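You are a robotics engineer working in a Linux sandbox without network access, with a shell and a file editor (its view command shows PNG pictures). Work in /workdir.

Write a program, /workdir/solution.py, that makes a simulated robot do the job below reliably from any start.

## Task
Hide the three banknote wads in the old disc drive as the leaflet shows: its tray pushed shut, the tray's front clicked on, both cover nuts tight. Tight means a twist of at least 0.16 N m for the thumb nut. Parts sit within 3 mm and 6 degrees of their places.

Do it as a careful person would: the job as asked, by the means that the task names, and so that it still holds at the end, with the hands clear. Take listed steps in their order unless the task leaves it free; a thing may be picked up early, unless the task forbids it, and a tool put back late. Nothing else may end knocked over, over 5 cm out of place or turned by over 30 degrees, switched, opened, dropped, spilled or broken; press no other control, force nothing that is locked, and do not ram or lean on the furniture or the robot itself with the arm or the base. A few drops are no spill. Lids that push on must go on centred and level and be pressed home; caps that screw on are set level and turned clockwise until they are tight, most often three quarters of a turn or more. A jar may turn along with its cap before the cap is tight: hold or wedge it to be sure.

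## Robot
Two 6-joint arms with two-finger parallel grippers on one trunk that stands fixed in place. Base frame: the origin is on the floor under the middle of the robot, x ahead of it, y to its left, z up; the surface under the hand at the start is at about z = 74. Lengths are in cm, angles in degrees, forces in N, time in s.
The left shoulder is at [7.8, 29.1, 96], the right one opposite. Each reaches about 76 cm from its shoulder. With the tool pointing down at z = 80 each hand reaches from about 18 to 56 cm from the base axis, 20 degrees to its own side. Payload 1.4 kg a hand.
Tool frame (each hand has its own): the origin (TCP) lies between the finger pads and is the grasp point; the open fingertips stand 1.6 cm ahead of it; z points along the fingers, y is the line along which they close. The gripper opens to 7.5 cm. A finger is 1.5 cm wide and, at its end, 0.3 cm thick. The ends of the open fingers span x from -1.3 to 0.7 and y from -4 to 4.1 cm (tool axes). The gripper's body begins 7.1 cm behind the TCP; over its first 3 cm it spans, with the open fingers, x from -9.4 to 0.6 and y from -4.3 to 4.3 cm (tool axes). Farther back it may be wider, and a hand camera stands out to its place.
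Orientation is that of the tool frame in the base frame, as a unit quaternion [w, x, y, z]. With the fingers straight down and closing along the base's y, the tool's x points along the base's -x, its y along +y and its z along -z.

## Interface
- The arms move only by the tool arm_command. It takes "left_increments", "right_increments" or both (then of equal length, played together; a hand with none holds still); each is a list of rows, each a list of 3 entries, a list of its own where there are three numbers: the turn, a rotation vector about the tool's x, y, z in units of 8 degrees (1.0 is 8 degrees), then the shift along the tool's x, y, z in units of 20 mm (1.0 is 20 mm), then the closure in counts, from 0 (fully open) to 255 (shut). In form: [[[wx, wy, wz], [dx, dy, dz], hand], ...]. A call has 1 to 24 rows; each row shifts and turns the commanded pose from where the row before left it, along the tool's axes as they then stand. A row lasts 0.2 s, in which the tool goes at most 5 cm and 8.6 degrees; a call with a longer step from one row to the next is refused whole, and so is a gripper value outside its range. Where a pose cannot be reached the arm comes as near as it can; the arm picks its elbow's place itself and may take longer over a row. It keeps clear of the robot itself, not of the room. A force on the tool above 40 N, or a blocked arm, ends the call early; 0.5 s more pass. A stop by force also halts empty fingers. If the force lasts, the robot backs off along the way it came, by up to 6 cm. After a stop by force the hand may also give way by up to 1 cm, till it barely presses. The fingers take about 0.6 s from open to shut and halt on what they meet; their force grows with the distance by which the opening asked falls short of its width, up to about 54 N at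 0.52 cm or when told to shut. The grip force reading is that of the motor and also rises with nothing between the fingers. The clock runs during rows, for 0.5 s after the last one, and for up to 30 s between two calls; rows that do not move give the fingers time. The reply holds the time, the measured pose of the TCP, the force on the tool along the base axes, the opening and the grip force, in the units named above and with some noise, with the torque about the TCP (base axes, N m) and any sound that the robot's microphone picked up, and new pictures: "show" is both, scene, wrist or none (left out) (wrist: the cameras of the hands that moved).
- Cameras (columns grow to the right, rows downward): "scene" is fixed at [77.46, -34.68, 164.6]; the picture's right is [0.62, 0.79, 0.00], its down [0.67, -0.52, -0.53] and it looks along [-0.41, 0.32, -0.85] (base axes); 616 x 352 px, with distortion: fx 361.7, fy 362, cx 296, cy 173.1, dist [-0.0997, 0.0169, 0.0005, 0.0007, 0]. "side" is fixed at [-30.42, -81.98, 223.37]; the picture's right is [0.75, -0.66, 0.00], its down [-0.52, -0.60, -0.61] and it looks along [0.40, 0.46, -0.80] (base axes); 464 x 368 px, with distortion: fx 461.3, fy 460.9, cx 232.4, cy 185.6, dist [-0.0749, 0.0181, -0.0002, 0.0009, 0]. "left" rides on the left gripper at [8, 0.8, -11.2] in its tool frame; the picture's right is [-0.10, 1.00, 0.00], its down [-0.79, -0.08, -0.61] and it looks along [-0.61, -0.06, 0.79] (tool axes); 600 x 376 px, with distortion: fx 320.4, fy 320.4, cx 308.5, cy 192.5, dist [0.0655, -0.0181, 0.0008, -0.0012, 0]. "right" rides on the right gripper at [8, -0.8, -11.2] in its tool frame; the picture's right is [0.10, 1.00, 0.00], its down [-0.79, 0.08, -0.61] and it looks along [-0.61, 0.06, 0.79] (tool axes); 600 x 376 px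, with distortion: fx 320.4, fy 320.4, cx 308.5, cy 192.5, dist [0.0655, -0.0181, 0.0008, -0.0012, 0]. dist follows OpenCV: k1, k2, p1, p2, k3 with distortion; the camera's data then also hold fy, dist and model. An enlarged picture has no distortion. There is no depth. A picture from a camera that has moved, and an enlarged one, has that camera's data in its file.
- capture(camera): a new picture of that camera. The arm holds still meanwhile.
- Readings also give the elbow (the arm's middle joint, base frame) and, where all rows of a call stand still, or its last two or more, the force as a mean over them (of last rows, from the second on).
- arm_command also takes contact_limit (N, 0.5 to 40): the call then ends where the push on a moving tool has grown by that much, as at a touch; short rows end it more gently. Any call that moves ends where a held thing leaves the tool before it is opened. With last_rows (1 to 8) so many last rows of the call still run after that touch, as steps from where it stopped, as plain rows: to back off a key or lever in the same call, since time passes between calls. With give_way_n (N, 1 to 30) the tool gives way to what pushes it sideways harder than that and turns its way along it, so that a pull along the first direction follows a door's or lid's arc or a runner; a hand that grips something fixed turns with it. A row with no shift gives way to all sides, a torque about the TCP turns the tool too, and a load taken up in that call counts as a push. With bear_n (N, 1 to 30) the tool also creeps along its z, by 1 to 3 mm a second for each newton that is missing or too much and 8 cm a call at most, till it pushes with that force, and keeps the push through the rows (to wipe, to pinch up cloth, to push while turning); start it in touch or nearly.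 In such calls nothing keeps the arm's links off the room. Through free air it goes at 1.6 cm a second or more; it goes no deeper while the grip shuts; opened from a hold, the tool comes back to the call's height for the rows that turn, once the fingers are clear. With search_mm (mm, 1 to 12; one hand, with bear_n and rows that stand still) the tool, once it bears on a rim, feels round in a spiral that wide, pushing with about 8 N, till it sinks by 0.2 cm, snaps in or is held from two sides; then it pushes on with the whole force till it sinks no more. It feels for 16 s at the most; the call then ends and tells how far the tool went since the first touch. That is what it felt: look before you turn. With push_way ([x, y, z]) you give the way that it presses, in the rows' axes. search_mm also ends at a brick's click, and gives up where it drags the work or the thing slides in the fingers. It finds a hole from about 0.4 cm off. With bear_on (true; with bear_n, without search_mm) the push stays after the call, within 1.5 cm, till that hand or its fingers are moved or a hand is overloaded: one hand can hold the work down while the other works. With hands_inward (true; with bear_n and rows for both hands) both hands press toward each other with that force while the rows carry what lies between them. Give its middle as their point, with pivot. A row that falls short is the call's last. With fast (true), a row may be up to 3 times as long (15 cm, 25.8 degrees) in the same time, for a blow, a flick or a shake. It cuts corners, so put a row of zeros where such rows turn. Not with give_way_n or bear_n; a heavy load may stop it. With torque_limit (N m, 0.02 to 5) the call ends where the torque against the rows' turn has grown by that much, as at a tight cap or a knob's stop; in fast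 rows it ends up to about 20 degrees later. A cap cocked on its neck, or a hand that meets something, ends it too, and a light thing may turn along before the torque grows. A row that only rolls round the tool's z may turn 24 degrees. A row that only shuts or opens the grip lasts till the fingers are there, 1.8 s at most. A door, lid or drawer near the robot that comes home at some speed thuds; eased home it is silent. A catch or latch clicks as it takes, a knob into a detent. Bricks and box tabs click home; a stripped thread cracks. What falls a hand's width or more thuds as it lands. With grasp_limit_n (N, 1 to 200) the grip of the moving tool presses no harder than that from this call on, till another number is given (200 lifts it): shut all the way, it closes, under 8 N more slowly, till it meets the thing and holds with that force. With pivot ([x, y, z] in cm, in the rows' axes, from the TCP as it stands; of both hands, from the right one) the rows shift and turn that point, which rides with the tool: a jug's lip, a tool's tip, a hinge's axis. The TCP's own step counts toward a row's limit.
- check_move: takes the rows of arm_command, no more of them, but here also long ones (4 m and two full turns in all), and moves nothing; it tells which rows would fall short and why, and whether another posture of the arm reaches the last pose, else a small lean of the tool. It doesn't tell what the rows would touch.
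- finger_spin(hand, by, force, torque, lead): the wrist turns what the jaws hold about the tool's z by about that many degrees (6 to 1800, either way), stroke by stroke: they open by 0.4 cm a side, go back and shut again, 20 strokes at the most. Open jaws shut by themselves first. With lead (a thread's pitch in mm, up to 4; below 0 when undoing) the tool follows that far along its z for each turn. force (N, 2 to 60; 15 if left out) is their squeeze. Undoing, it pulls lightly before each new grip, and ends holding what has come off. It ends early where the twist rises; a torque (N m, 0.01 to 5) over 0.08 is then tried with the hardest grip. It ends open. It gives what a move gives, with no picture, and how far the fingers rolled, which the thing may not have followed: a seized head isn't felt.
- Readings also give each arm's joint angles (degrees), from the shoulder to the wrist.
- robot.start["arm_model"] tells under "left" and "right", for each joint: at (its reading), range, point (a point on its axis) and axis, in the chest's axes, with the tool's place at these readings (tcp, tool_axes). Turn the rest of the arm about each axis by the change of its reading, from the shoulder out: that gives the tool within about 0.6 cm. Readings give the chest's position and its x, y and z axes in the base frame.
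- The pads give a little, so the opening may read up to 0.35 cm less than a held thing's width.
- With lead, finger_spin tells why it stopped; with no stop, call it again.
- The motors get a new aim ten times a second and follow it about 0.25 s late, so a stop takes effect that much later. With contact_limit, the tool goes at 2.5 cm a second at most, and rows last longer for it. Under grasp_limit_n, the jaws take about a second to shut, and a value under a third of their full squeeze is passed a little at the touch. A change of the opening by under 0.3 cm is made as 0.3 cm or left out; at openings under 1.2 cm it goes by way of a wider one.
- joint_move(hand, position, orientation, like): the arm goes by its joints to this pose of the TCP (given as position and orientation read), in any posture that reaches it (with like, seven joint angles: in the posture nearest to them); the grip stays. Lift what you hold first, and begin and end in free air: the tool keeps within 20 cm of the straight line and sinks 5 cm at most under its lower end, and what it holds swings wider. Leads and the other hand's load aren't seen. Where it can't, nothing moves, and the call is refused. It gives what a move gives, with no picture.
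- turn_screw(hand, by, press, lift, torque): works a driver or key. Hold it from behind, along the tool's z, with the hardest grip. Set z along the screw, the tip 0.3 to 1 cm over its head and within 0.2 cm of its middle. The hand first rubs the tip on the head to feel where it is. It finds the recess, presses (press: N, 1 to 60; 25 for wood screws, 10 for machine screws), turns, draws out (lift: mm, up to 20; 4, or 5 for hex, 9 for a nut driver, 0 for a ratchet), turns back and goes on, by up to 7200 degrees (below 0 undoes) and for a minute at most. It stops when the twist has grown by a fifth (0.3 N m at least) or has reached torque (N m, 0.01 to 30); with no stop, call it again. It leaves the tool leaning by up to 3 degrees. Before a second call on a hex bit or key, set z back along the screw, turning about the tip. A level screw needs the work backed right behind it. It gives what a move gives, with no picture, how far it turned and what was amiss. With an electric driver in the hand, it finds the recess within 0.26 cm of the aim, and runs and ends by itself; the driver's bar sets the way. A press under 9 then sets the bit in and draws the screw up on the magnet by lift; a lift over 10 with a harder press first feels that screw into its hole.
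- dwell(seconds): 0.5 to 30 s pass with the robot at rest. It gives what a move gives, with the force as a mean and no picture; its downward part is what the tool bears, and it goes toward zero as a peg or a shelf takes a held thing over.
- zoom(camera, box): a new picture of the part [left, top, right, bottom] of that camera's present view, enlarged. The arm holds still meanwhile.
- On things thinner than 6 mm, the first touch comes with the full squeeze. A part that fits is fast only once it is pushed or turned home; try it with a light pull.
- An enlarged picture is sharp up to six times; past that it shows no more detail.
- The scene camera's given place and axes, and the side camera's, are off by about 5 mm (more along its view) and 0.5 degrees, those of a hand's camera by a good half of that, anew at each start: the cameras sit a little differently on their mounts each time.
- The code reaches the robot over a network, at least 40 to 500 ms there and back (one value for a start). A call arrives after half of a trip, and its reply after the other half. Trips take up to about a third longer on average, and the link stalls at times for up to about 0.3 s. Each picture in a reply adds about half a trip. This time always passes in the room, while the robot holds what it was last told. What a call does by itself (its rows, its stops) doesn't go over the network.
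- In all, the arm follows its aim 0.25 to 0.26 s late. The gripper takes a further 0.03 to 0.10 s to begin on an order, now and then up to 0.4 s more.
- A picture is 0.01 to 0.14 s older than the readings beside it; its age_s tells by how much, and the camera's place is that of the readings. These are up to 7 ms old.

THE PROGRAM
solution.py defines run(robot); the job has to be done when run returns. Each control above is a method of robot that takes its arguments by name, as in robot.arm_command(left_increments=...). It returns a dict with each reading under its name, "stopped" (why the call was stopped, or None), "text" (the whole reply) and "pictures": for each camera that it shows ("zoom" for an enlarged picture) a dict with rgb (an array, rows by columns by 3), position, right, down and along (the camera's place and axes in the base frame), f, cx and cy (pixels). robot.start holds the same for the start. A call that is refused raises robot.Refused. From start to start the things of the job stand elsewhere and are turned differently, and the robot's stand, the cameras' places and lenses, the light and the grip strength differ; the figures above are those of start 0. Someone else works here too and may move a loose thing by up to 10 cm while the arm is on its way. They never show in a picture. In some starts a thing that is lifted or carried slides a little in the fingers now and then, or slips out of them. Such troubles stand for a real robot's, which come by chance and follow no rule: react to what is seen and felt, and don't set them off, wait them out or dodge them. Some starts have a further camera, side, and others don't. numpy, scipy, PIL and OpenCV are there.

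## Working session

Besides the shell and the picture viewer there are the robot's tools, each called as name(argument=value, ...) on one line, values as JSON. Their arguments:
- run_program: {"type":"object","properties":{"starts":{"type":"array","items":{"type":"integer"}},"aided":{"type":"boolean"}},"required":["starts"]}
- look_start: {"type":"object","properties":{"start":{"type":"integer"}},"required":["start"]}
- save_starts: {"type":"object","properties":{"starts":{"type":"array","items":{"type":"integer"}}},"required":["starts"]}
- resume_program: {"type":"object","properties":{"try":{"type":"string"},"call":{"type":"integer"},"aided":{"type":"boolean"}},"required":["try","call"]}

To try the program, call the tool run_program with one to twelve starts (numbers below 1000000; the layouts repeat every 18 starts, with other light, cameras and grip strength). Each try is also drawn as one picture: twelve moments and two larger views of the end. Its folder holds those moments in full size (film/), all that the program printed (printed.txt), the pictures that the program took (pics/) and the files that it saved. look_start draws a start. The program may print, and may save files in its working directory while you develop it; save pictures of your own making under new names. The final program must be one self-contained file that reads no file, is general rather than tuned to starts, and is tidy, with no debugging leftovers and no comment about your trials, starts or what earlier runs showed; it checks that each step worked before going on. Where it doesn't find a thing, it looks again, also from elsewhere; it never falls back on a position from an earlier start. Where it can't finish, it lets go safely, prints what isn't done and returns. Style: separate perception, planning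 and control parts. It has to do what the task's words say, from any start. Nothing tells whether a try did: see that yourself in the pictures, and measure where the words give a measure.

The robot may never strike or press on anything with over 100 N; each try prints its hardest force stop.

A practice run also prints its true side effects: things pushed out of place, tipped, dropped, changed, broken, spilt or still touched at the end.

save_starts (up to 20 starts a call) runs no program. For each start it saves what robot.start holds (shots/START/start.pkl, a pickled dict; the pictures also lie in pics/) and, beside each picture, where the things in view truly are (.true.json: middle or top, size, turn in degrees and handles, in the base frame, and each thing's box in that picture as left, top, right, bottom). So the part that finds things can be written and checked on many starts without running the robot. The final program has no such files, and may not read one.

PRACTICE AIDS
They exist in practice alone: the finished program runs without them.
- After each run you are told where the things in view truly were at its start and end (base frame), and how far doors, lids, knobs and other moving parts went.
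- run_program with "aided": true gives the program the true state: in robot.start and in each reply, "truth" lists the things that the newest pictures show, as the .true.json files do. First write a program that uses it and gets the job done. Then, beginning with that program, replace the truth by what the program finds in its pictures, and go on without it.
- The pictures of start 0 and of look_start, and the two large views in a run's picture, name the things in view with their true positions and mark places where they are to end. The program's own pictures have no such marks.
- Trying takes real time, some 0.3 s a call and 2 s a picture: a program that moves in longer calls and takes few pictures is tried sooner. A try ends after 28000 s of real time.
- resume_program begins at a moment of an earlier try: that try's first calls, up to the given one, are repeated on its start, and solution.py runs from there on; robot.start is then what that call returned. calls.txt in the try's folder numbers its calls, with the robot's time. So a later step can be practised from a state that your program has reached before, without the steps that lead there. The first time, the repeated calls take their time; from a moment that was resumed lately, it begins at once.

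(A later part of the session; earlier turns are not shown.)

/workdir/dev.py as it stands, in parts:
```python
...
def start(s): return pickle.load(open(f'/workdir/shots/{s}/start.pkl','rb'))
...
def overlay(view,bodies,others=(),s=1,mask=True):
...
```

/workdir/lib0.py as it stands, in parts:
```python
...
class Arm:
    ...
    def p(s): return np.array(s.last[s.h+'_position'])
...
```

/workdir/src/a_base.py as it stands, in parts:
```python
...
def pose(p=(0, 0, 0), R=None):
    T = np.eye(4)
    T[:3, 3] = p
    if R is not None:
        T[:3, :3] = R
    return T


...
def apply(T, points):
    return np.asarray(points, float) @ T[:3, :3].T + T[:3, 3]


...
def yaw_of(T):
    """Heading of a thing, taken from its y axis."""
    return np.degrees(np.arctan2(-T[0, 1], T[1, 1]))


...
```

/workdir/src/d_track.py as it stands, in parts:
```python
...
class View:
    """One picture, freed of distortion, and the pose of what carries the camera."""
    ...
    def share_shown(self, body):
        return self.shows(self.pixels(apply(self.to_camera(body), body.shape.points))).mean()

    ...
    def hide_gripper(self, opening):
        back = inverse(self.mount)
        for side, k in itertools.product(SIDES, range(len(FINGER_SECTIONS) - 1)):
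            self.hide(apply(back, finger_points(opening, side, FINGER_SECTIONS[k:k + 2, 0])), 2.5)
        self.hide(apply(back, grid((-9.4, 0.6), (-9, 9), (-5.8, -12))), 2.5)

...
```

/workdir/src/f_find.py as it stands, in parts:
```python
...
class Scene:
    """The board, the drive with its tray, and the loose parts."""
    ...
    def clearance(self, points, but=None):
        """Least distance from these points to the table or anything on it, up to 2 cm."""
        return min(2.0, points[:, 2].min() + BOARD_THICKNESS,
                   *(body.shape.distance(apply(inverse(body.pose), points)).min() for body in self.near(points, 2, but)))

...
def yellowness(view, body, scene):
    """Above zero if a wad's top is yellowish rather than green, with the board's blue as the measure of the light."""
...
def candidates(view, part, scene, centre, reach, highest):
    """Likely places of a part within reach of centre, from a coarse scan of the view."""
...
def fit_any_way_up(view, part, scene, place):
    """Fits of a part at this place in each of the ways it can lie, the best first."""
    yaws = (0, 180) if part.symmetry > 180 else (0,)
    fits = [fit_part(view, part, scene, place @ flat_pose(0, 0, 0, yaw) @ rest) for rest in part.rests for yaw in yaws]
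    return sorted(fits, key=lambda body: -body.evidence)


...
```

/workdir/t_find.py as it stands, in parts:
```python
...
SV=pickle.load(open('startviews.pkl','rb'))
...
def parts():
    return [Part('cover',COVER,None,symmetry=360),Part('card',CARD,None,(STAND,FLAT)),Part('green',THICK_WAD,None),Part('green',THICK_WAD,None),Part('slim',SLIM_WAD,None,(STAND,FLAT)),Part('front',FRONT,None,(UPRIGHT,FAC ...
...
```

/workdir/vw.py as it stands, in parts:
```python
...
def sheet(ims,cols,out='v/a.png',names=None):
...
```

```bash
cd /workdir && cat > t_dbg.py <<'EOF'
from dev import *
exec(open('t_find.py').read().split('for s in map')[0])
ims=[]
for s,h,k in ((3,'right',4),(0,'left',5),(12,'left',5),(8,'right',4)):
    st=start(s);S=Scene(parts());p=S.parts[k]
    v=View(st['pictures'][h],*SV[s,h]);v.hide_gripper(7.49)
    B=[]
    for place in candidates(v,p,S,np.array([-3.5,-3]),(20,42),.1):
        F=fit_any_way_up(v,p,S,place);b=F[0];B.append(b)
        print(s,place[:3,3],round(yaw_of(place)),b.pose[:3,3],[f'{b.match:.2f}/{b.seen:.0f}' for b in F],round(v.share_shown(b),2),round(S.clearance(apply(b.pose,p.shape.points),p),2),round(yellowness(v,b,S),2))
    ims.append(overlay(v,B,s=1.5))
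sheet(ims,2)
EOF
python3 t_dbg.py
```

```text
3 [-10.97 -33.08  -0.  ] 0 [-10.71 -33.54   0.02] ['0.83/38', '0.75/38'] 1.0 -0.03 0.06
3 [-3.5  18.57 -0.  ] 90 [-3.47 18.73  0.7 ] ['0.51/21', '0.48/21'] 0.69 0.7 0.13
3 [-2.21 18.14 -0.  ] 0 [-2.43 18.68  0.05] ['0.46/25', '0.46/25'] 0.84 0.04 0.13
3 [-12.68 -45.    -0.8 ] 0 [-12.72 -45.    -0.8 ] ['0.00/7', '0.00/7'] 0.47 -0.38 0.15
3 [-11.56 -32.49  -0.  ] 90 [-11.42 -32.8    0.03] ['0.44/38', '0.43/39'] 1.0 0.03 0.05
3 [-2.01 10.26 -0.  ] 0 [-2.01 10.26 -0.  ] ['0.00/3', '0.26/14'] 1.0 -0.32 0.04
0 [-13.94   2.34   0.  ] 9 [-13.66   2.68   0.59] ['0.57/83', '0.41/54', '0.40/60', '0.40/61', '0.39/54', '0.24/67', '0.25/98', '0.23/101'] 1.0 -0.02 -0.07
0 [ 1.92 10.4  -0.  ] 90 [ 2.   10.18  0.62] ['0.72/12', '0.62/3', '0.62/3', '0.55/3', '0.51/3', '0.38/9', '0.38/9', '0.21/3'] 1.0 -0.16 -0.15
0 [  7.92 -17.43  -0.  ] 0 [  7.88 -17.43   0.6 ] ['0.85/14', '0.85/14', '0.85/13', '0.85/13', '0.63/3', '0.62/3', '0.57/3', '0.25/1'] 0.91 -0.23 0.12
0 [16.34 13.92 -0.8 ] 0 [16.11 13.95 -0.07] ['0.61/51', '0.52/41', '0.49/35', '0.46/35', '0.44/35', '0.40/41', '0.37/35', '0.33/50'] 1.0 -0.04 0.03
0 [  1.73 -25.34  -0.  ] 99 [  1.45 -24.78   0.65] ['0.67/7', '0.62/5', '0.62/5', '0.62/5', '0.58/5', '0.58/5', '0.62/4', '0.59/3'] 0.68 -0.1 -0.4
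0 [-6.02 28.78  0.  ] 0 [-6.23 28.28  0.7 ] ['0.72/38', '0.82/27', '0.61/64', '0.59/40', '0.62/27', '0.38/65', '0.35/78', '0.30/76'] 1.0 -0.05 -0.05
12 [-14.4   0.1   0. ] 0 [-14.21   0.08   0.87] ['0.77/61', '0.83/46', '0.61/94', '0.64/74', '0.60/81', '0.71/45', '0.71/40', '0.51/94'] 1.0 0.09 -0.07
12 [-5.99 23.13 -0.  ] 0 [-6.27 23.03  0.73] ['0.70/31', '0.60/49', '0.73/22', '0.55/22', '0.41/51', '0.40/57', '0.38/52', '0.37/55'] 0.87 -0.03 -0.09
12 [  8.03 -23.58   0.  ] 0 [  8.75 -23.58   0.7 ] ['0.77/15', '0.54/17', '0.57/13', '0.55/9', '0.52/11', '0.52/11', '0.47/9', '0.45/7'] 0.82 0.09 0.03
12 [  8.26 -18.34  -0.  ] 0 [  7.94 -18.2    0.7 ] ['0.84/11', '0.84/11', '0.82/9', '0.82/9', '0.82/9', '0.73/6', '0.68/5', '0.62/3'] 0.64 -0.04 0.03
12 [ 2.1  10.38  0.  ] 90 [2.04 9.85 0.62] ['0.63/29', '0.62/15', '0.61/15', '0.60/16', '0.56/16', '0.44/25', '0.41/35', '0.37/36'] 1.0 -0.3 -0.17
12 [  5.06 -25.06  -0.  ] 135 [  4.87 -24.89   0.71] ['0.46/7', '0.46/7', '0.31/3', '0.31/4', '0.28/3', '0.28/3', '0.23/2', '0.22/2'] 0.54 -0.05 -0.07
8 [-11.06 -33.15  -0.  ] 0 [-10.69 -33.52   0.04] ['0.86/31', '0.79/32'] 1.0 0.0 0.11
8 [-12.86  21.62   0.  ] 0 [-12.57  21.91   0.09] ['0.67/30', '0.65/30'] 1.0 0.09 -0.11
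8 [-12.01  22.47  -0.  ] 99 [-11.83  22.28  -0.01] ['0.38/29', '0.37/29'] 1.0 -0.01 -0.12
8 [-3.5  18.37  0.  ] 99 [-3.48 18.64  0.71] ['0.46/25', '0.45/25'] 1.0 0.7 0.14
8 [ 17.53 -14.8   -0.8 ] 0 [ 17.96 -14.65  -0.75] ['0.38/17', '0.37/18'] 1.0 0.05 0.19
8 [ 17.09 -13.92  -0.8 ] 90 [ 16.86 -13.84  -0.15] ['0.38/18', '0.37/18'] 1.0 0.64 0.19
```

View /workdir/v/a.png

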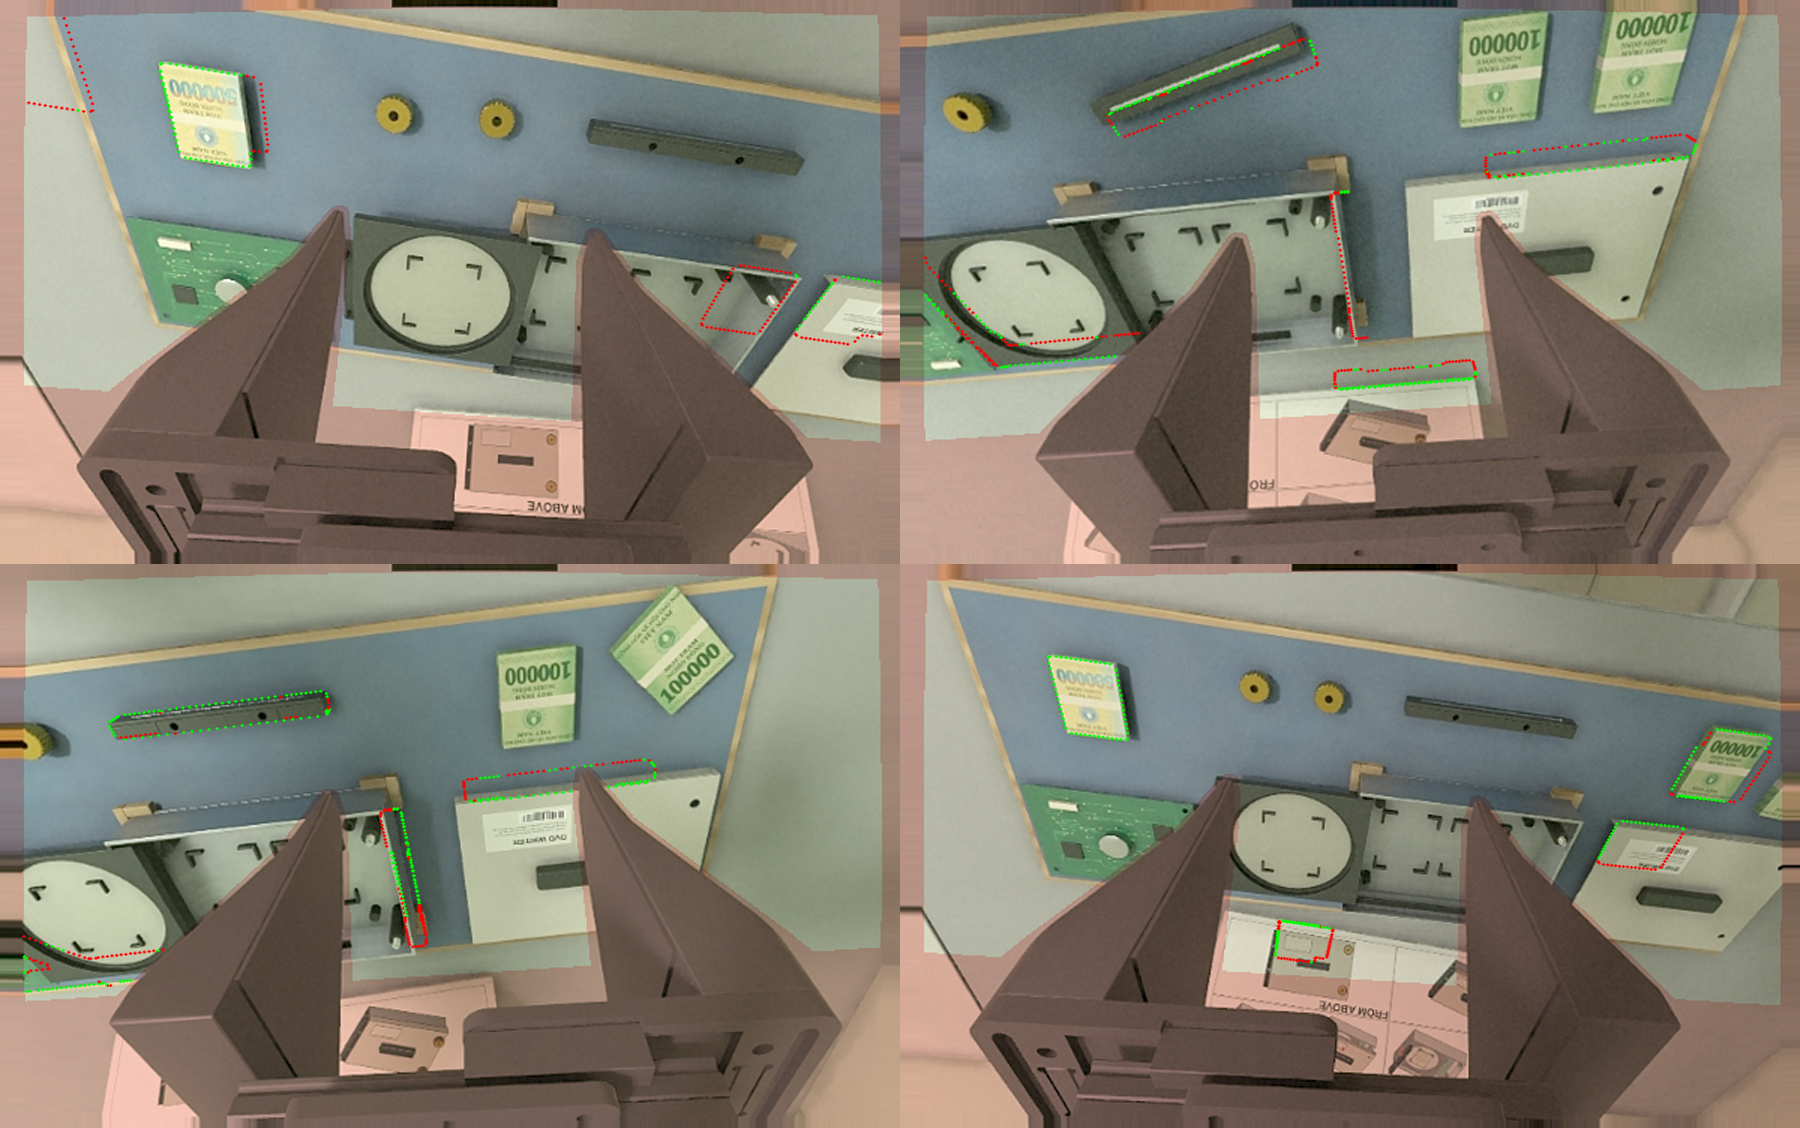

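```bash
cd /workdir && ls -la . src runs && wc -l src/*.py
```

```text
.:
total 180
drwxr-xr-x 10 agent agent  4096 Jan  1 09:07 .
drwxr-xr-x 22 root  root   4096 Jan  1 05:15 ..
-rw-r--r--  1 agent agent  2687 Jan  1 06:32 P.json
-rw-r--r--  1 agent agent   821 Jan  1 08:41 an1.py
-rw-r--r--  1 agent agent  1014 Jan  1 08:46 an2.py
-rw-r--r--  1 agent agent   803 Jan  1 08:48 an3.py
-rw-r--r--  1 agent agent  2289 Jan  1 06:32 calib1.py
-rw-r--r--  1 agent agent  5656 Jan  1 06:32 calib2.py
-rw-r--r--  1 agent agent  2217 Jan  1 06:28 calib3.py
-rw-r--r--  1 agent agent  1949 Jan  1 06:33 calib4.py
-rw-r--r--  1 agent agent 23115 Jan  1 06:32 cams.pkl
-rw-r--r--  1 agent agent  1246 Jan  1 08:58 dev.py
drwxr-xr-x  2 agent agent  4096 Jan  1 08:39 exp
-rw-r--r--  1 agent agent  2843 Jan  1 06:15 lib0.py
-rw-r--r--  1 agent agent   440 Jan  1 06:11 mont.py
-rw-r--r--  1 agent agent 10044 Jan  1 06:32 objs.pkl
drwxr-xr-x  3 agent agent  4096 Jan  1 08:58 old
drwxr-xr-x  2 agent agent  4096 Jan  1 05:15 pics
-rw-r--r--  1 agent agent   987 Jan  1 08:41 plot.py
-rw-r--r--  1 agent agent  4579 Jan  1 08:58 pmodel.py
drwxr-xr-x 14 agent agent  4096 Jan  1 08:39 runs
drwxr-xr-x 20 agent agent  4096 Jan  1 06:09 shots
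-rw-r--r--  1 agent agent  4501 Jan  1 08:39 solution.py
drwxr-xr-x  2 agent agent  4096 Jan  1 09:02 src
drwxr-xr-x  3 agent agent  4096 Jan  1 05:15 start0
-rw-r--r--  1 agent agent 11941 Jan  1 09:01 startviews.pkl
-rw-r--r--  1 agent agent   651 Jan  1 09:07 t_dbg.py
-rw-r--r--  1 agent agent  1478 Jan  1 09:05 t_find.py
-rw-r--r--  1 agent agent   621 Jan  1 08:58 t_mount.py
-rw-r--r--  1 agent agent  1769 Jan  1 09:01 t_reg.py
drwxr-xr-x  2 agent agent  4096 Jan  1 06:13 v
-rw-r--r--  1 agent agent  1679 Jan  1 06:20 vw.py

runs:
total 56
drwxr-xr-x 14 agent agent 4096 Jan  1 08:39 .
drwxr-xr-x 10 agent agent 4096 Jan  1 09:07 ..
drwxr-xr-x  3 agent agent 4096 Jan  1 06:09 002_start1
drwxr-xr-x  4 agent agent 4096 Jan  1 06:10 003_start0
drwxr-xr-x  4 agent agent 4096 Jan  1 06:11 004_start0
drwxr-xr-x  4 agent agent 4096 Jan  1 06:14 005_start0
drwxr-xr-x  4 agent agent 4096 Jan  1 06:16 006_start0
drwxr-xr-x  4 agent agent 4096 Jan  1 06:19 007_start1
drwxr-xr-x  4 agent agent 4096 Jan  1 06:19 007_start12
drwxr-xr-x  4 agent agent 4096 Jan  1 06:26 008_start2
drwxr-xr-x  4 agent agent 4096 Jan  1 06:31 009_start7
drwxr-xr-x  4 agent agent 4096 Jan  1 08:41 010_start0
drwxr-xr-x  4 agent agent 4096 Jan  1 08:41 010_start12
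drwxr-xr-x  4 agent agent 4096 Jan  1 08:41 010_start5

src:
total 64
drwxr-xr-x  2 agent agent  4096 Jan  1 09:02 .
drwxr-xr-x 10 agent agent  4096 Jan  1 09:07 ..
-rw-r--r--  1 agent agent  2746 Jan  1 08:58 a_base.py
-rw-r--r--  1 agent agent  5810 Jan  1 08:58 b_shape.py
-rw-r--r--  1 agent agent  9491 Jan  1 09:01 c_models.py
-rw-r--r--  1 agent agent 17569 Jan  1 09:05 d_track.py
-rw-r--r--  1 agent agent  3088 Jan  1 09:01 e_filter.py
-rw-r--r--  1 agent agent  8117 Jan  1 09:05 f_find.py
  107 src/a_base.py
   97 src/b_shape.py
  151 src/c_models.py
  328 src/d_track.py
   59 src/e_filter.py
  154 src/f_find.py
  896 total
```

```bash
cd /workdir && cat src/a_base.py src/b_shape.py src/c_models.py
```

```text
"""Hides three banknote wads in an old disc drive and closes it up, step by step as the leaflet shows.

Parts of this file: geometry, models, perception, planning, control, the job.
Lengths are in cm and angles in degrees. The world frame has its origin on the parts board under the middle of
the drive; y runs from the tray to the studs and z points up.
"""
import itertools

import cv2
import numpy as np
from scipy.spatial.transform import Rotation


# ======================================================================================================================
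# Geometry
# ======================================================================================================================

UP = np.array([0.0, 0.0, 1.0])
DOWN = np.diag([-1.0, 1.0, -1.0])
SIDES = (-1, 1)
CORNERS = list(itertools.product(SIDES, SIDES))


def turn(x=0.0, y=0.0, z=0.0):
    return cv2.Rodrigues(np.radians([x, y, z]).astype(float))[0]


def turn_vector(R):
    return np.degrees(Rotation.from_matrix(R).as_rotvec())


def pose(p=(0, 0, 0), R=None):
    T = np.eye(4)
    T[:3, 3] = p
    if R is not None:
        T[:3, :3] = R
    return T


def flat_pose(x, y, z, yaw=0.0):
    return pose((x, y, z), turn(z=yaw))


def inverse(T):
    return pose(-T[:3, :3].T @ T[:3, 3], T[:3, :3].T)


def apply(T, points):
    return np.asarray(points, float) @ T[:3, :3].T + T[:3, 3]


def moved(T, twist):
    """T after a small shift and turn along its own axes."""
    return T @ pose(twist[:3], turn(*twist[3:]))


def twist_between(A, B):
    D = inverse(A) @ B
    return np.r_[D[:3, 3], turn_vector(D[:3, :3])]


def shifted(T, by):
    return pose(by) @ T


def blend(A, B, share):
    return moved(A, twist_between(A, B) * share)


def unit(v):
    return v / np.maximum(np.linalg.norm(v, axis=-1, keepdims=True), 1e-9)


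def wrap(angle, period=360.0):
    return (angle + period / 2) % period - period / 2


def yaw_of(T):
    """Heading of a thing, taken from its y axis."""
    return np.degrees(np.arctan2(-T[0, 1], T[1, 1]))


def tilt_of(T):
    return np.degrees(np.arccos(np.clip(T[2, 2], -1, 1)))


def spread(shift, angle):
    """Covariance of a twist with these standard deviations."""
    return np.diag(np.r_[np.broadcast_to(shift, 3), np.broadcast_to(angle, 3)] ** 2.0)


def adjoint(T):
    """Maps a twist along the axes of T to the same motion along the axes of T's parent."""
    A = np.zeros((6, 6))
    A[:3, :3] = A[3:, 3:] = T[:3, :3]
    A[:3, 3:] = np.radians(np.cross(T[:3, 3], T[:3, :3].T).T)
    return A



def grid(*axes):
    return np.stack(np.meshgrid(*axes, indexing="ij"), -1).reshape(-1, len(axes))


def steps(reach, step):
    count = int(np.ceil(reach / step))
    return np.arange(-count, count + 1) * step

# ======================================================================================================================
# Models
# ======================================================================================================================

BLACK, STEEL, BRIGHT = (36, 37, 38), (135, 138, 142), (200, 203, 206)
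BLUE, WOOD, TABLE = (66, 94, 130), (180, 138, 88), (142, 144, 148)
BEIGE, WHITE, BRASS = (172, 168, 160), (215, 212, 200), (150, 112, 36)
GREEN, NOTE_GREEN, NOTE_YELLOW = (42, 112, 70), (130, 165, 110), (195, 200, 155)


class Shape:
    """Coloured boxes and upright cylinders, less upright bores."""

    def __init__(self, boxes=(), cylinders=(), bores=()):
        self.low = np.array([[min(r) for r in b[:3]] for b in boxes], float).reshape(-1, 3)
        self.high = np.array([[max(r) for r in b[:3]] for b in boxes], float).reshape(-1, 3)
        self.cylinders = np.array([(x, y, r, *z) for x, y, r, z, _ in cylinders], float).reshape(-1, 5)
        self.bores = np.array([(x, y, r, *z) for x, y, r, z in bores], float).reshape(-1, 5)
        self.colours = np.array([part[-1] for part in (*boxes, *cylinders)], float)
        self._sample_edges()

    def _sample_edges(self):
        rows, axes = [], np.eye(3)
        for low, high in zip(self.low, self.high):
            size, middle = high - low, (high + low) / 2
            for along in range(3):
                if size[along] < 0.25:
                    continue
                a, b = (along + 1) % 3, (along + 2) % 3
                count = int(np.clip(np.sqrt(size[along]) * 5 - 1.4, 1, 60) + size[along] / 2)
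                for sa, sb, t in itertools.product((-1, 1), (-1, 1), (np.arange(count) + 1) / (count + 1) - 0.5):
                    point = middle + size * (axes[along] * t + (axes[a] * sa + axes[b] * sb) / 2)
                    rows.append((point, axes[along] * size[along] / count, axes[a] * sa, axes[b] * sb))
        for rings, side in ((self.cylinders, 1), (self.bores, -1)):
            for x, y, r, z0, z1 in rings:
                count = int(np.sqrt(r) * 8) * 4
                for angle in np.arange(count) * 2 * np.pi / count:
                    out = np.array([np.cos(angle), np.sin(angle), 0])
                    for z, cap in ((z0, -UP), (z1, UP)):
                        rows.append(((x, y, z) + out * r, np.cross(UP, out) * 2 * np.pi * r / count, out * side, cap))
        self.points, self.strides, self.face_a, self.face_b = (np.array(column, float) for column in zip(*rows))

    def outline(self, eye):
        """Points on the outline of each part as seen from eye, the stride along it and the way out of the part."""
        sight = eye - self.points
        facing_a, facing_b = (sight * self.face_a).sum(1) > 0, (sight * self.face_b).sum(1) > 0
        keep = facing_a != facing_b
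        points, strides, outs = [self.points[keep]], [self.strides[keep]], [(self.face_a + self.face_b)[keep]]
        for x, y, r, z0, z1 in self.cylinders:
            toward = eye[:2] - (x, y)
            if z1 - z0 > 0.35 and np.hypot(*toward) > 1.5 * r:
                count = int((z1 - z0) / 0.25)
                for side in (-1, 1):
                    angle = np.arctan2(toward[1], toward[0]) + side * np.arccos(r / np.hypot(*toward))
                    out = np.array([np.cos(angle), np.sin(angle), 0])
                    points.append((x, y, 0) + out * r + np.outer(np.linspace(z0, z1, count + 2)[1:-1], UP))
                    strides.append(np.tile(UP * 0.25, (count, 1)))
                    outs.append(np.tile(out, (count, 1)))
        return np.vstack(points), np.vstack(strides), np.vstack(outs)

    @staticmethod
    def _through_rings(rings, eye, rays):
        offset = (eye[:2] - rings[:, :2]).astype(np.float32)
        a = (rays[:, :2] ** 2).sum(1)[:, None] + 1e-12
        b = rays[:, :2] @ offset.T
        square = b * b - a * ((offset ** 2).sum(1) - rings[:, 2] ** 2)
        root = np.sqrt(np.maximum(square, 0))
        z0, z1 = (rings[:, 3] - eye[2]) / rays[:, 2:], (rings[:, 4] - eye[2]) / rays[:, 2:]
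        enter = np.maximum((-b - root) / a, np.minimum(z0, z1))
        return np.where(square > 0, enter, np.inf), np.minimum((-b + root) / a, np.maximum(z0, z1))

    def cast(self, eye, rays):
        """Distance to the first surface along each ray, and its colour."""
        rays = np.where(abs(rays) < 1e-7, 1e-7, rays).astype(np.float32)
        enter, leave = -np.inf, np.inf
        for axis in range(3):
            a = np.float32(self.low[:, axis] - eye[axis]) / rays[:, axis, None]
            b = np.float32(self.high[:, axis] - eye[axis]) / rays[:, axis, None]
            enter, leave = np.maximum(enter, np.minimum(a, b)), np.minimum(leave, np.maximum(a, b))
        rings = self._through_rings(self.cylinders, eye, rays)
        enter, leave = np.hstack([enter, rings[0]]), np.hstack([leave, rings[1]])
        for start, end in zip(*(t.T[:, :, None] for t in self._through_rings(self.bores, eye, rays))):
            enter = np.where((enter > start - 1e-3) & (enter < end), end + 1e-3, enter)
        depth = np.where((enter < leave) & (enter > 0), enter, np.inf)
        return depth.min(1), self.colours[depth.argmin(1)]

    def distance(self, points):
        """Signed distance from each point to the shape, measured along the axes."""
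        def to_rings(rings):
            aside = np.linalg.norm(points[:, None, :2] - rings[:, :2], axis=2) - rings[:, 2]
            return np.maximum(aside, np.maximum(rings[:, 3] - points[:, 2:], points[:, 2:] - rings[:, 4]))

        to_boxes = np.maximum(self.low - points[:, None], points[:, None] - self.high).max(2)
        nearest = np.hstack([to_boxes, to_rings(self.cylinders)]).min(1)
        return np.maximum(nearest, -to_rings(self.bores + (0, 0, 0, 0, 9)).min(1, initial=np.inf))


def brackets(y, half, arm, thickness, z, colour):
    """Four corner brackets round a pocket with these half sizes."""
    boxes = []
    for a, b in CORNERS:
        inner, outer = np.array(half) * (a, b), np.add(half, thickness) * (a, b)
        boxes.append(((inner[0], outer[0]), (y + inner[1] - b * arm, y + outer[1]), z, colour))
        boxes.append(((inner[0] - a * arm, inner[0]), (y + inner[1], y + outer[1]), z, colour))
    return boxes


def wall(x, y):
    return [(x, y, (0, 4.12), STEEL), (x, y, (4.12, 4.14), BRIGHT)]


def wad(half_x, half_y, height, colour):
    return Shape([((-half_x, half_x), (-half_y, half_y), (0, height), colour)])


TABLE_TOP, BOARD_THICKNESS = 74.0, 0.8
BOARD_X, BOARD_Y = (-18.48, 11.48), (-43.0, 37.0)
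POCKETS, STUDS, STUD_TOP = (-4.4, 2.6), [(-5.2, 8.7), (5.2, 8.7)], 5.1
TRAY_TRAVEL, TRAY_MIDDLE, TRAY_FACE = 12.5, -3.12, -10.0

BOARD = Shape([(BOARD_X, BOARD_Y, (-BOARD_THICKNESS, -0.02), WOOD),
               (np.add(BOARD_X, (0.56, -0.56)), np.add(BOARD_Y, (0.56, -0.56)), (-0.1, 0), BLUE),
               *(((a * 7.35, a * 8.15), (b * 7.6, b * 10.05), (0, 0.8), WOOD) for a, b in CORNERS),
               *(((a * 5.4, a * 8.15), (b * 10.05, b * 10.85), (0, 0.8), WOOD) for a, b in CORNERS)])
DRIVE = Shape([((-7.3, 7.3), (-10, 10), (0, 0.26), STEEL), *wall((-7.3, 7.3), (9.73, 10)),
               *(box for a in SIDES for box in wall((a * 7.03, a * 7.3), (-10, 10))),
               *(((a * 6.23, a * 7.03), (-9.9, 4.2), (2.47, 2.72), BLACK) for a in SIDES),
               *(box for y in POCKETS for box in brackets(y, (3.36, 2.66), 1.2, 0.25, (0.26, 0.81), BLACK))],
              [*((a * 4.8, y, 0.49, (0.26, 1.5), BLACK) for a in SIDES for y in (-7.8, 6.6)),
               (-4.8, 6.6, 0.2, (1.5, 2.0), BLACK), (4.8, -7.8, 0.2, (1.5, 2.0), BLACK),
               *((x, y, 0.68, (0.26, 4.2), BLACK) for x, y in STUDS),
               *((x, y, 0.29, (4.2, STUD_TOP), BRIGHT) for x, y in STUDS)])
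TRAY = Shape([((-6.39, 6.39), (TRAY_FACE, 3.77), (2.82, 3.64), BLACK),
              ((-4, 4), (-10.9, TRAY_FACE), (2.84, 3.04), BLACK)],
             [(a * 3.0, -10.55, 0.21, (3.04, 3.85), BLACK) for a in SIDES], [(0, TRAY_MIDDLE, 6.13, (3.0, 3.64))])
TRAY_BED = Shape(brackets(TRAY_MIDDLE, (3.33, 2.62), 0.97, 0.25, (3.05, 3.35), BLACK),
                 [(0, TRAY_MIDDLE, 5.6, (3.02, 3.05), BEIGE)])
THICK_WAD = wad(3.22, 2.52, 1.03, NOTE_GREEN)
SLIM_WAD = wad(3.18, 2.51, 0.58, NOTE_YELLOW)
CARD = Shape([((-5.6, 5.6), (-8, 8), (0, 0.17), GREEN),
              *(((a * 0.8, a * 2.8), (-a * 3.81, -a * 5.81), (0.17, 0.33), BLACK) for a in SIDES),
              *(((a * 3.53, a * 4.19), (a * 3.04, a * 5.59), (0.17, 0.56), WHITE) for a in SIDES)],
             [(0, 0, 1.4, (0.17, 1.1), GREEN), (0, 0, 1.4, (1.1, 1.12), BRIGHT)],
             [(a * 4.8, -a * 7.2, 0.3, (0, 0.17)) for a in SIDES])
COVER = Shape([((-7.56, 7.56), (-10.12, 10.12), (1.2, 1.4), BEIGE), ((-0.91, 0.91), (-4.04, 4.29), (1.4, 2.58), BLACK),
               *(((a * 7.35, a * 7.56), (-10.12, 10.12), (0, 1.2), BEIGE) for a in SIDES),
               ((-7.56, 7.56), (9.91, 10.12), (0, 1.2), BEIGE)],
              bores=[(x, 8.59, 0.41, (1.2, 1.4)) for x, _ in STUDS])
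FRONT = Shape([((0.45, 0.6), (-7.15, 7.15), (-0.76, 0.76), BLACK), ((-0.6, 0.45), (-4.12, 4.12), (-0.4, 0.76), BLACK),
               *(((-0.6, 0.45), (a * 4.12, a * 7.15), (-0.76, 0.76), BLACK) for a in SIDES),
               ((0.6, 0.61), (-6, 6), (-0.11, 0.11), BRIGHT)],
              bores=[(-0.1, a * 3.0, 0.31, (-0.76, 0.76)) for a in SIDES])
NUT = Shape(cylinders=[(0, 0, 1.15, (0, 1.38), (90, 72, 30)), (0, 0, 1.15, (1.38, 1.4), BRASS),
                       (0, 0, 0.33, (1.4, 1.403), BLACK)])
GROUND = Shape([((-300, 300), (-300, 300), (-1.0, -0.9), BLUE)])

# A finger in tool axes, with y counted outward from its pad: its outline seen from the hand's camera, and
# cross sections given as z, front x, back x and thickness.
FINGER_OUTLINE = np.array([(0.7, 2.42, -5.4), (0.68, 0.74, -1.35), (0.64, 0.27, 1.4), (0.64, 0, 1.4),
                           (-0.46, 0, 1.4), (-1.72, 0, 0.01), (-2.55, 0.06, -0.9), (-4.12, 0.17, -2.7)])
FINGER_SECTIONS = np.array([(1.4, 0.64, -0.46, 0.27), (-1.35, 0.68, -2.95, 0.74), (-5.4, 0.7, -7.2, 2.42),
                            (-7.1, 0.7, -9.4, 3.0)])
HAND_POINTS = np.vstack([grid((-9.4, -4.4, 0.6), (-4.3, 0, 4.3), (-7.1, -10.1)),
                         grid((6.0,), (-3, 0, 3), (-12.5,)), grid((10.0,), (-3, 0, 3), (-9.5, -12.5))])
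WIDEST = 7.49


def finger_points(opening, side, heights):
    """Corners of one finger's cross sections at these places along the tool."""
    front, back, thickness = (np.interp(-heights, -FINGER_SECTIONS[:, 0], column) for column in FINGER_SECTIONS.T[1:])
    return np.vstack([np.c_[back + (front - back) * share, side * (opening / 2 + thickness * out), heights]
                      for share in (0, 0.5, 1) for out in (0, 1)])


def gripper_points(opening):
    heights = np.r_[FINGER_SECTIONS[0, 0] - np.arange(10) * 0.5, -4.2, -5.4]
    return np.vstack([*(finger_points(opening, side, heights) for side in SIDES), HAND_POINTS])


class Kinematics:
    """One arm: a turning base, three parallel joints and two wrist joints whose axes cross."""

    def __init__(self, model, chest):
        self.used = [k for k, (low, high) in enumerate(model["range"]) if high > low]
        self.limits = np.array(model["range"])[self.used]
        self.zero = np.array(model["at"])[self.used]
        self.axes = unit(np.array(model["axis"])[self.used]) @ chest[:3, :3].T
        self.points = apply(chest, np.array(model["point"])[self.used])
        self.tool = chest @ pose(model["tcp"], Rotation.from_matrix(np.transpose(model["tool_axes"])).as_matrix())
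        straight = np.r_[self.zero[:4], self.limits[4].mean(), self.zero[5]]
        (self.tool, self.axes, self.points), self.zero = self.chain(straight), straight
        self.wrist = self.points[5] + self.axes[5] * ((self.points[4] - self.points[5]) @ self.axes[5])
        self.out = np.cross(self.axes[1], UP)
        links = np.diff(np.vstack([self.points[:4], self.wrist]), axis=0)
        self.links = links @ self.out - 1j * links[:, 2]
        self.straight_elbow = self.zero[2] - np.degrees(np.angle(self.links[2] / self.links[1]))

    def chain(self, joints):
        """The tool's pose, the joints' axes and a point on each, for one posture or an array of them."""
        angles = np.radians(joints - self.zero)
        turns = Rotation.from_rotvec((self.axes * angles[..., None]).reshape(-1, 3)).as_matrix()
        links = np.zeros((*angles.shape, 4, 4))
        links[..., :3, :3], links[..., 3, 3] = turns.reshape(*angles.shape, 3, 3), 1
        links[..., :3, 3] = self.points - np.einsum("...ij,...j->...i", links[..., :3, :3], self.points)
        for k in range(1, 6):
            links[..., k, :, :] = links[..., k - 1, :, :] @ links[..., k, :, :]
        axes, points = (np.einsum("...ij,...j->...i", links[..., :3, :3], v) for v in (self.axes, self.points))
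        return links[..., 5, :, :] @ self.tool, axes, points + links[..., :3, 3]

    def forward(self, joints):
        return self.chain(joints)[0]

    def jacobian(self, joints):
        """The tool's twist, along its own axes, for one degree of each joint."""
        tool, axes, points = self.chain(joints)
        return np.vstack([tool[:3, :3].T @ np.radians(np.cross(axes, tool[:3, 3] - points)).T, tool[:3, :3].T @ axes.T])

    def solve(self, tool):
        """Joint angles for one tool pose or an array of them; a pose out of reach gets a straight elbow."""
        motion = tool.reshape(-1, 4, 4) @ inverse(self.tool)
        wrist = motion[:, :3, :3] @ self.wrist + motion[:, :3, 3] - self.points[0]
        base = np.arctan2(wrist @ np.cross(self.axes[0], self.out), wrist @ self.out)
        frame = self.axes[[4, 1, 5]]
        rest = Rotation.from_rotvec(-base[:, None] * self.axes[0]).as_matrix() @ motion[:, :3, :3]
        pitch, swing, roll = Rotation.from_matrix(frame @ rest @ frame.T).as_euler("YXZ").T
        offset, upper, fore, hand = self.links
        span = np.hypot(wrist[:, 0], wrist[:, 1]) - 1j * wrist[:, 2] - offset - hand * np.exp(1j * pitch)
        cosine = (abs(span) ** 2 - abs(upper) ** 2 - abs(fore) ** 2) / (2 * abs(upper * fore))
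        elbow = np.arccos(np.clip(cosine, -1, 1)) - np.angle(fore / upper)
        shoulder = np.angle(span / (upper + fore * np.exp(1j * elbow)))
        joints = self.zero + np.degrees(np.c_[base, shoulder, elbow, pitch - shoulder - elbow, swing, roll])
        middle = self.limits.mean(1)
        return (middle + wrap(joints - middle)).reshape(*tool.shape[:-2], 6)

    def room(self, joints):
        """How far, in degrees, the postures are from each joint's limit or from a straight elbow."""
        low = np.where(np.arange(6) == 2, self.straight_elbow + 14, self.limits[:, 0])
        return np.minimum(joints - low, self.limits[:, 1] - joints)

    def weight_torques(self, joints):
        """Rough torques (N m) of the links' weights about the joints."""
        tool, axes, points = self.chain(joints)
        masses = ((1, 1.2, points[..., 1:3, :].mean(-2)), (2, 1.0, points[..., 2:4, :].mean(-2)),
                  (3, 0.4, points[..., 3, :]), (5, 1.0, tool[..., :3, :] @ (-4.4, 0, -13, 1)))
        return sum(0.0981 * mass * (np.cross(centre[..., None, :] - points, -UP) * axes).sum(-1) * (np.arange(6) <= link)
                   for link, mass, centre in masses)
```

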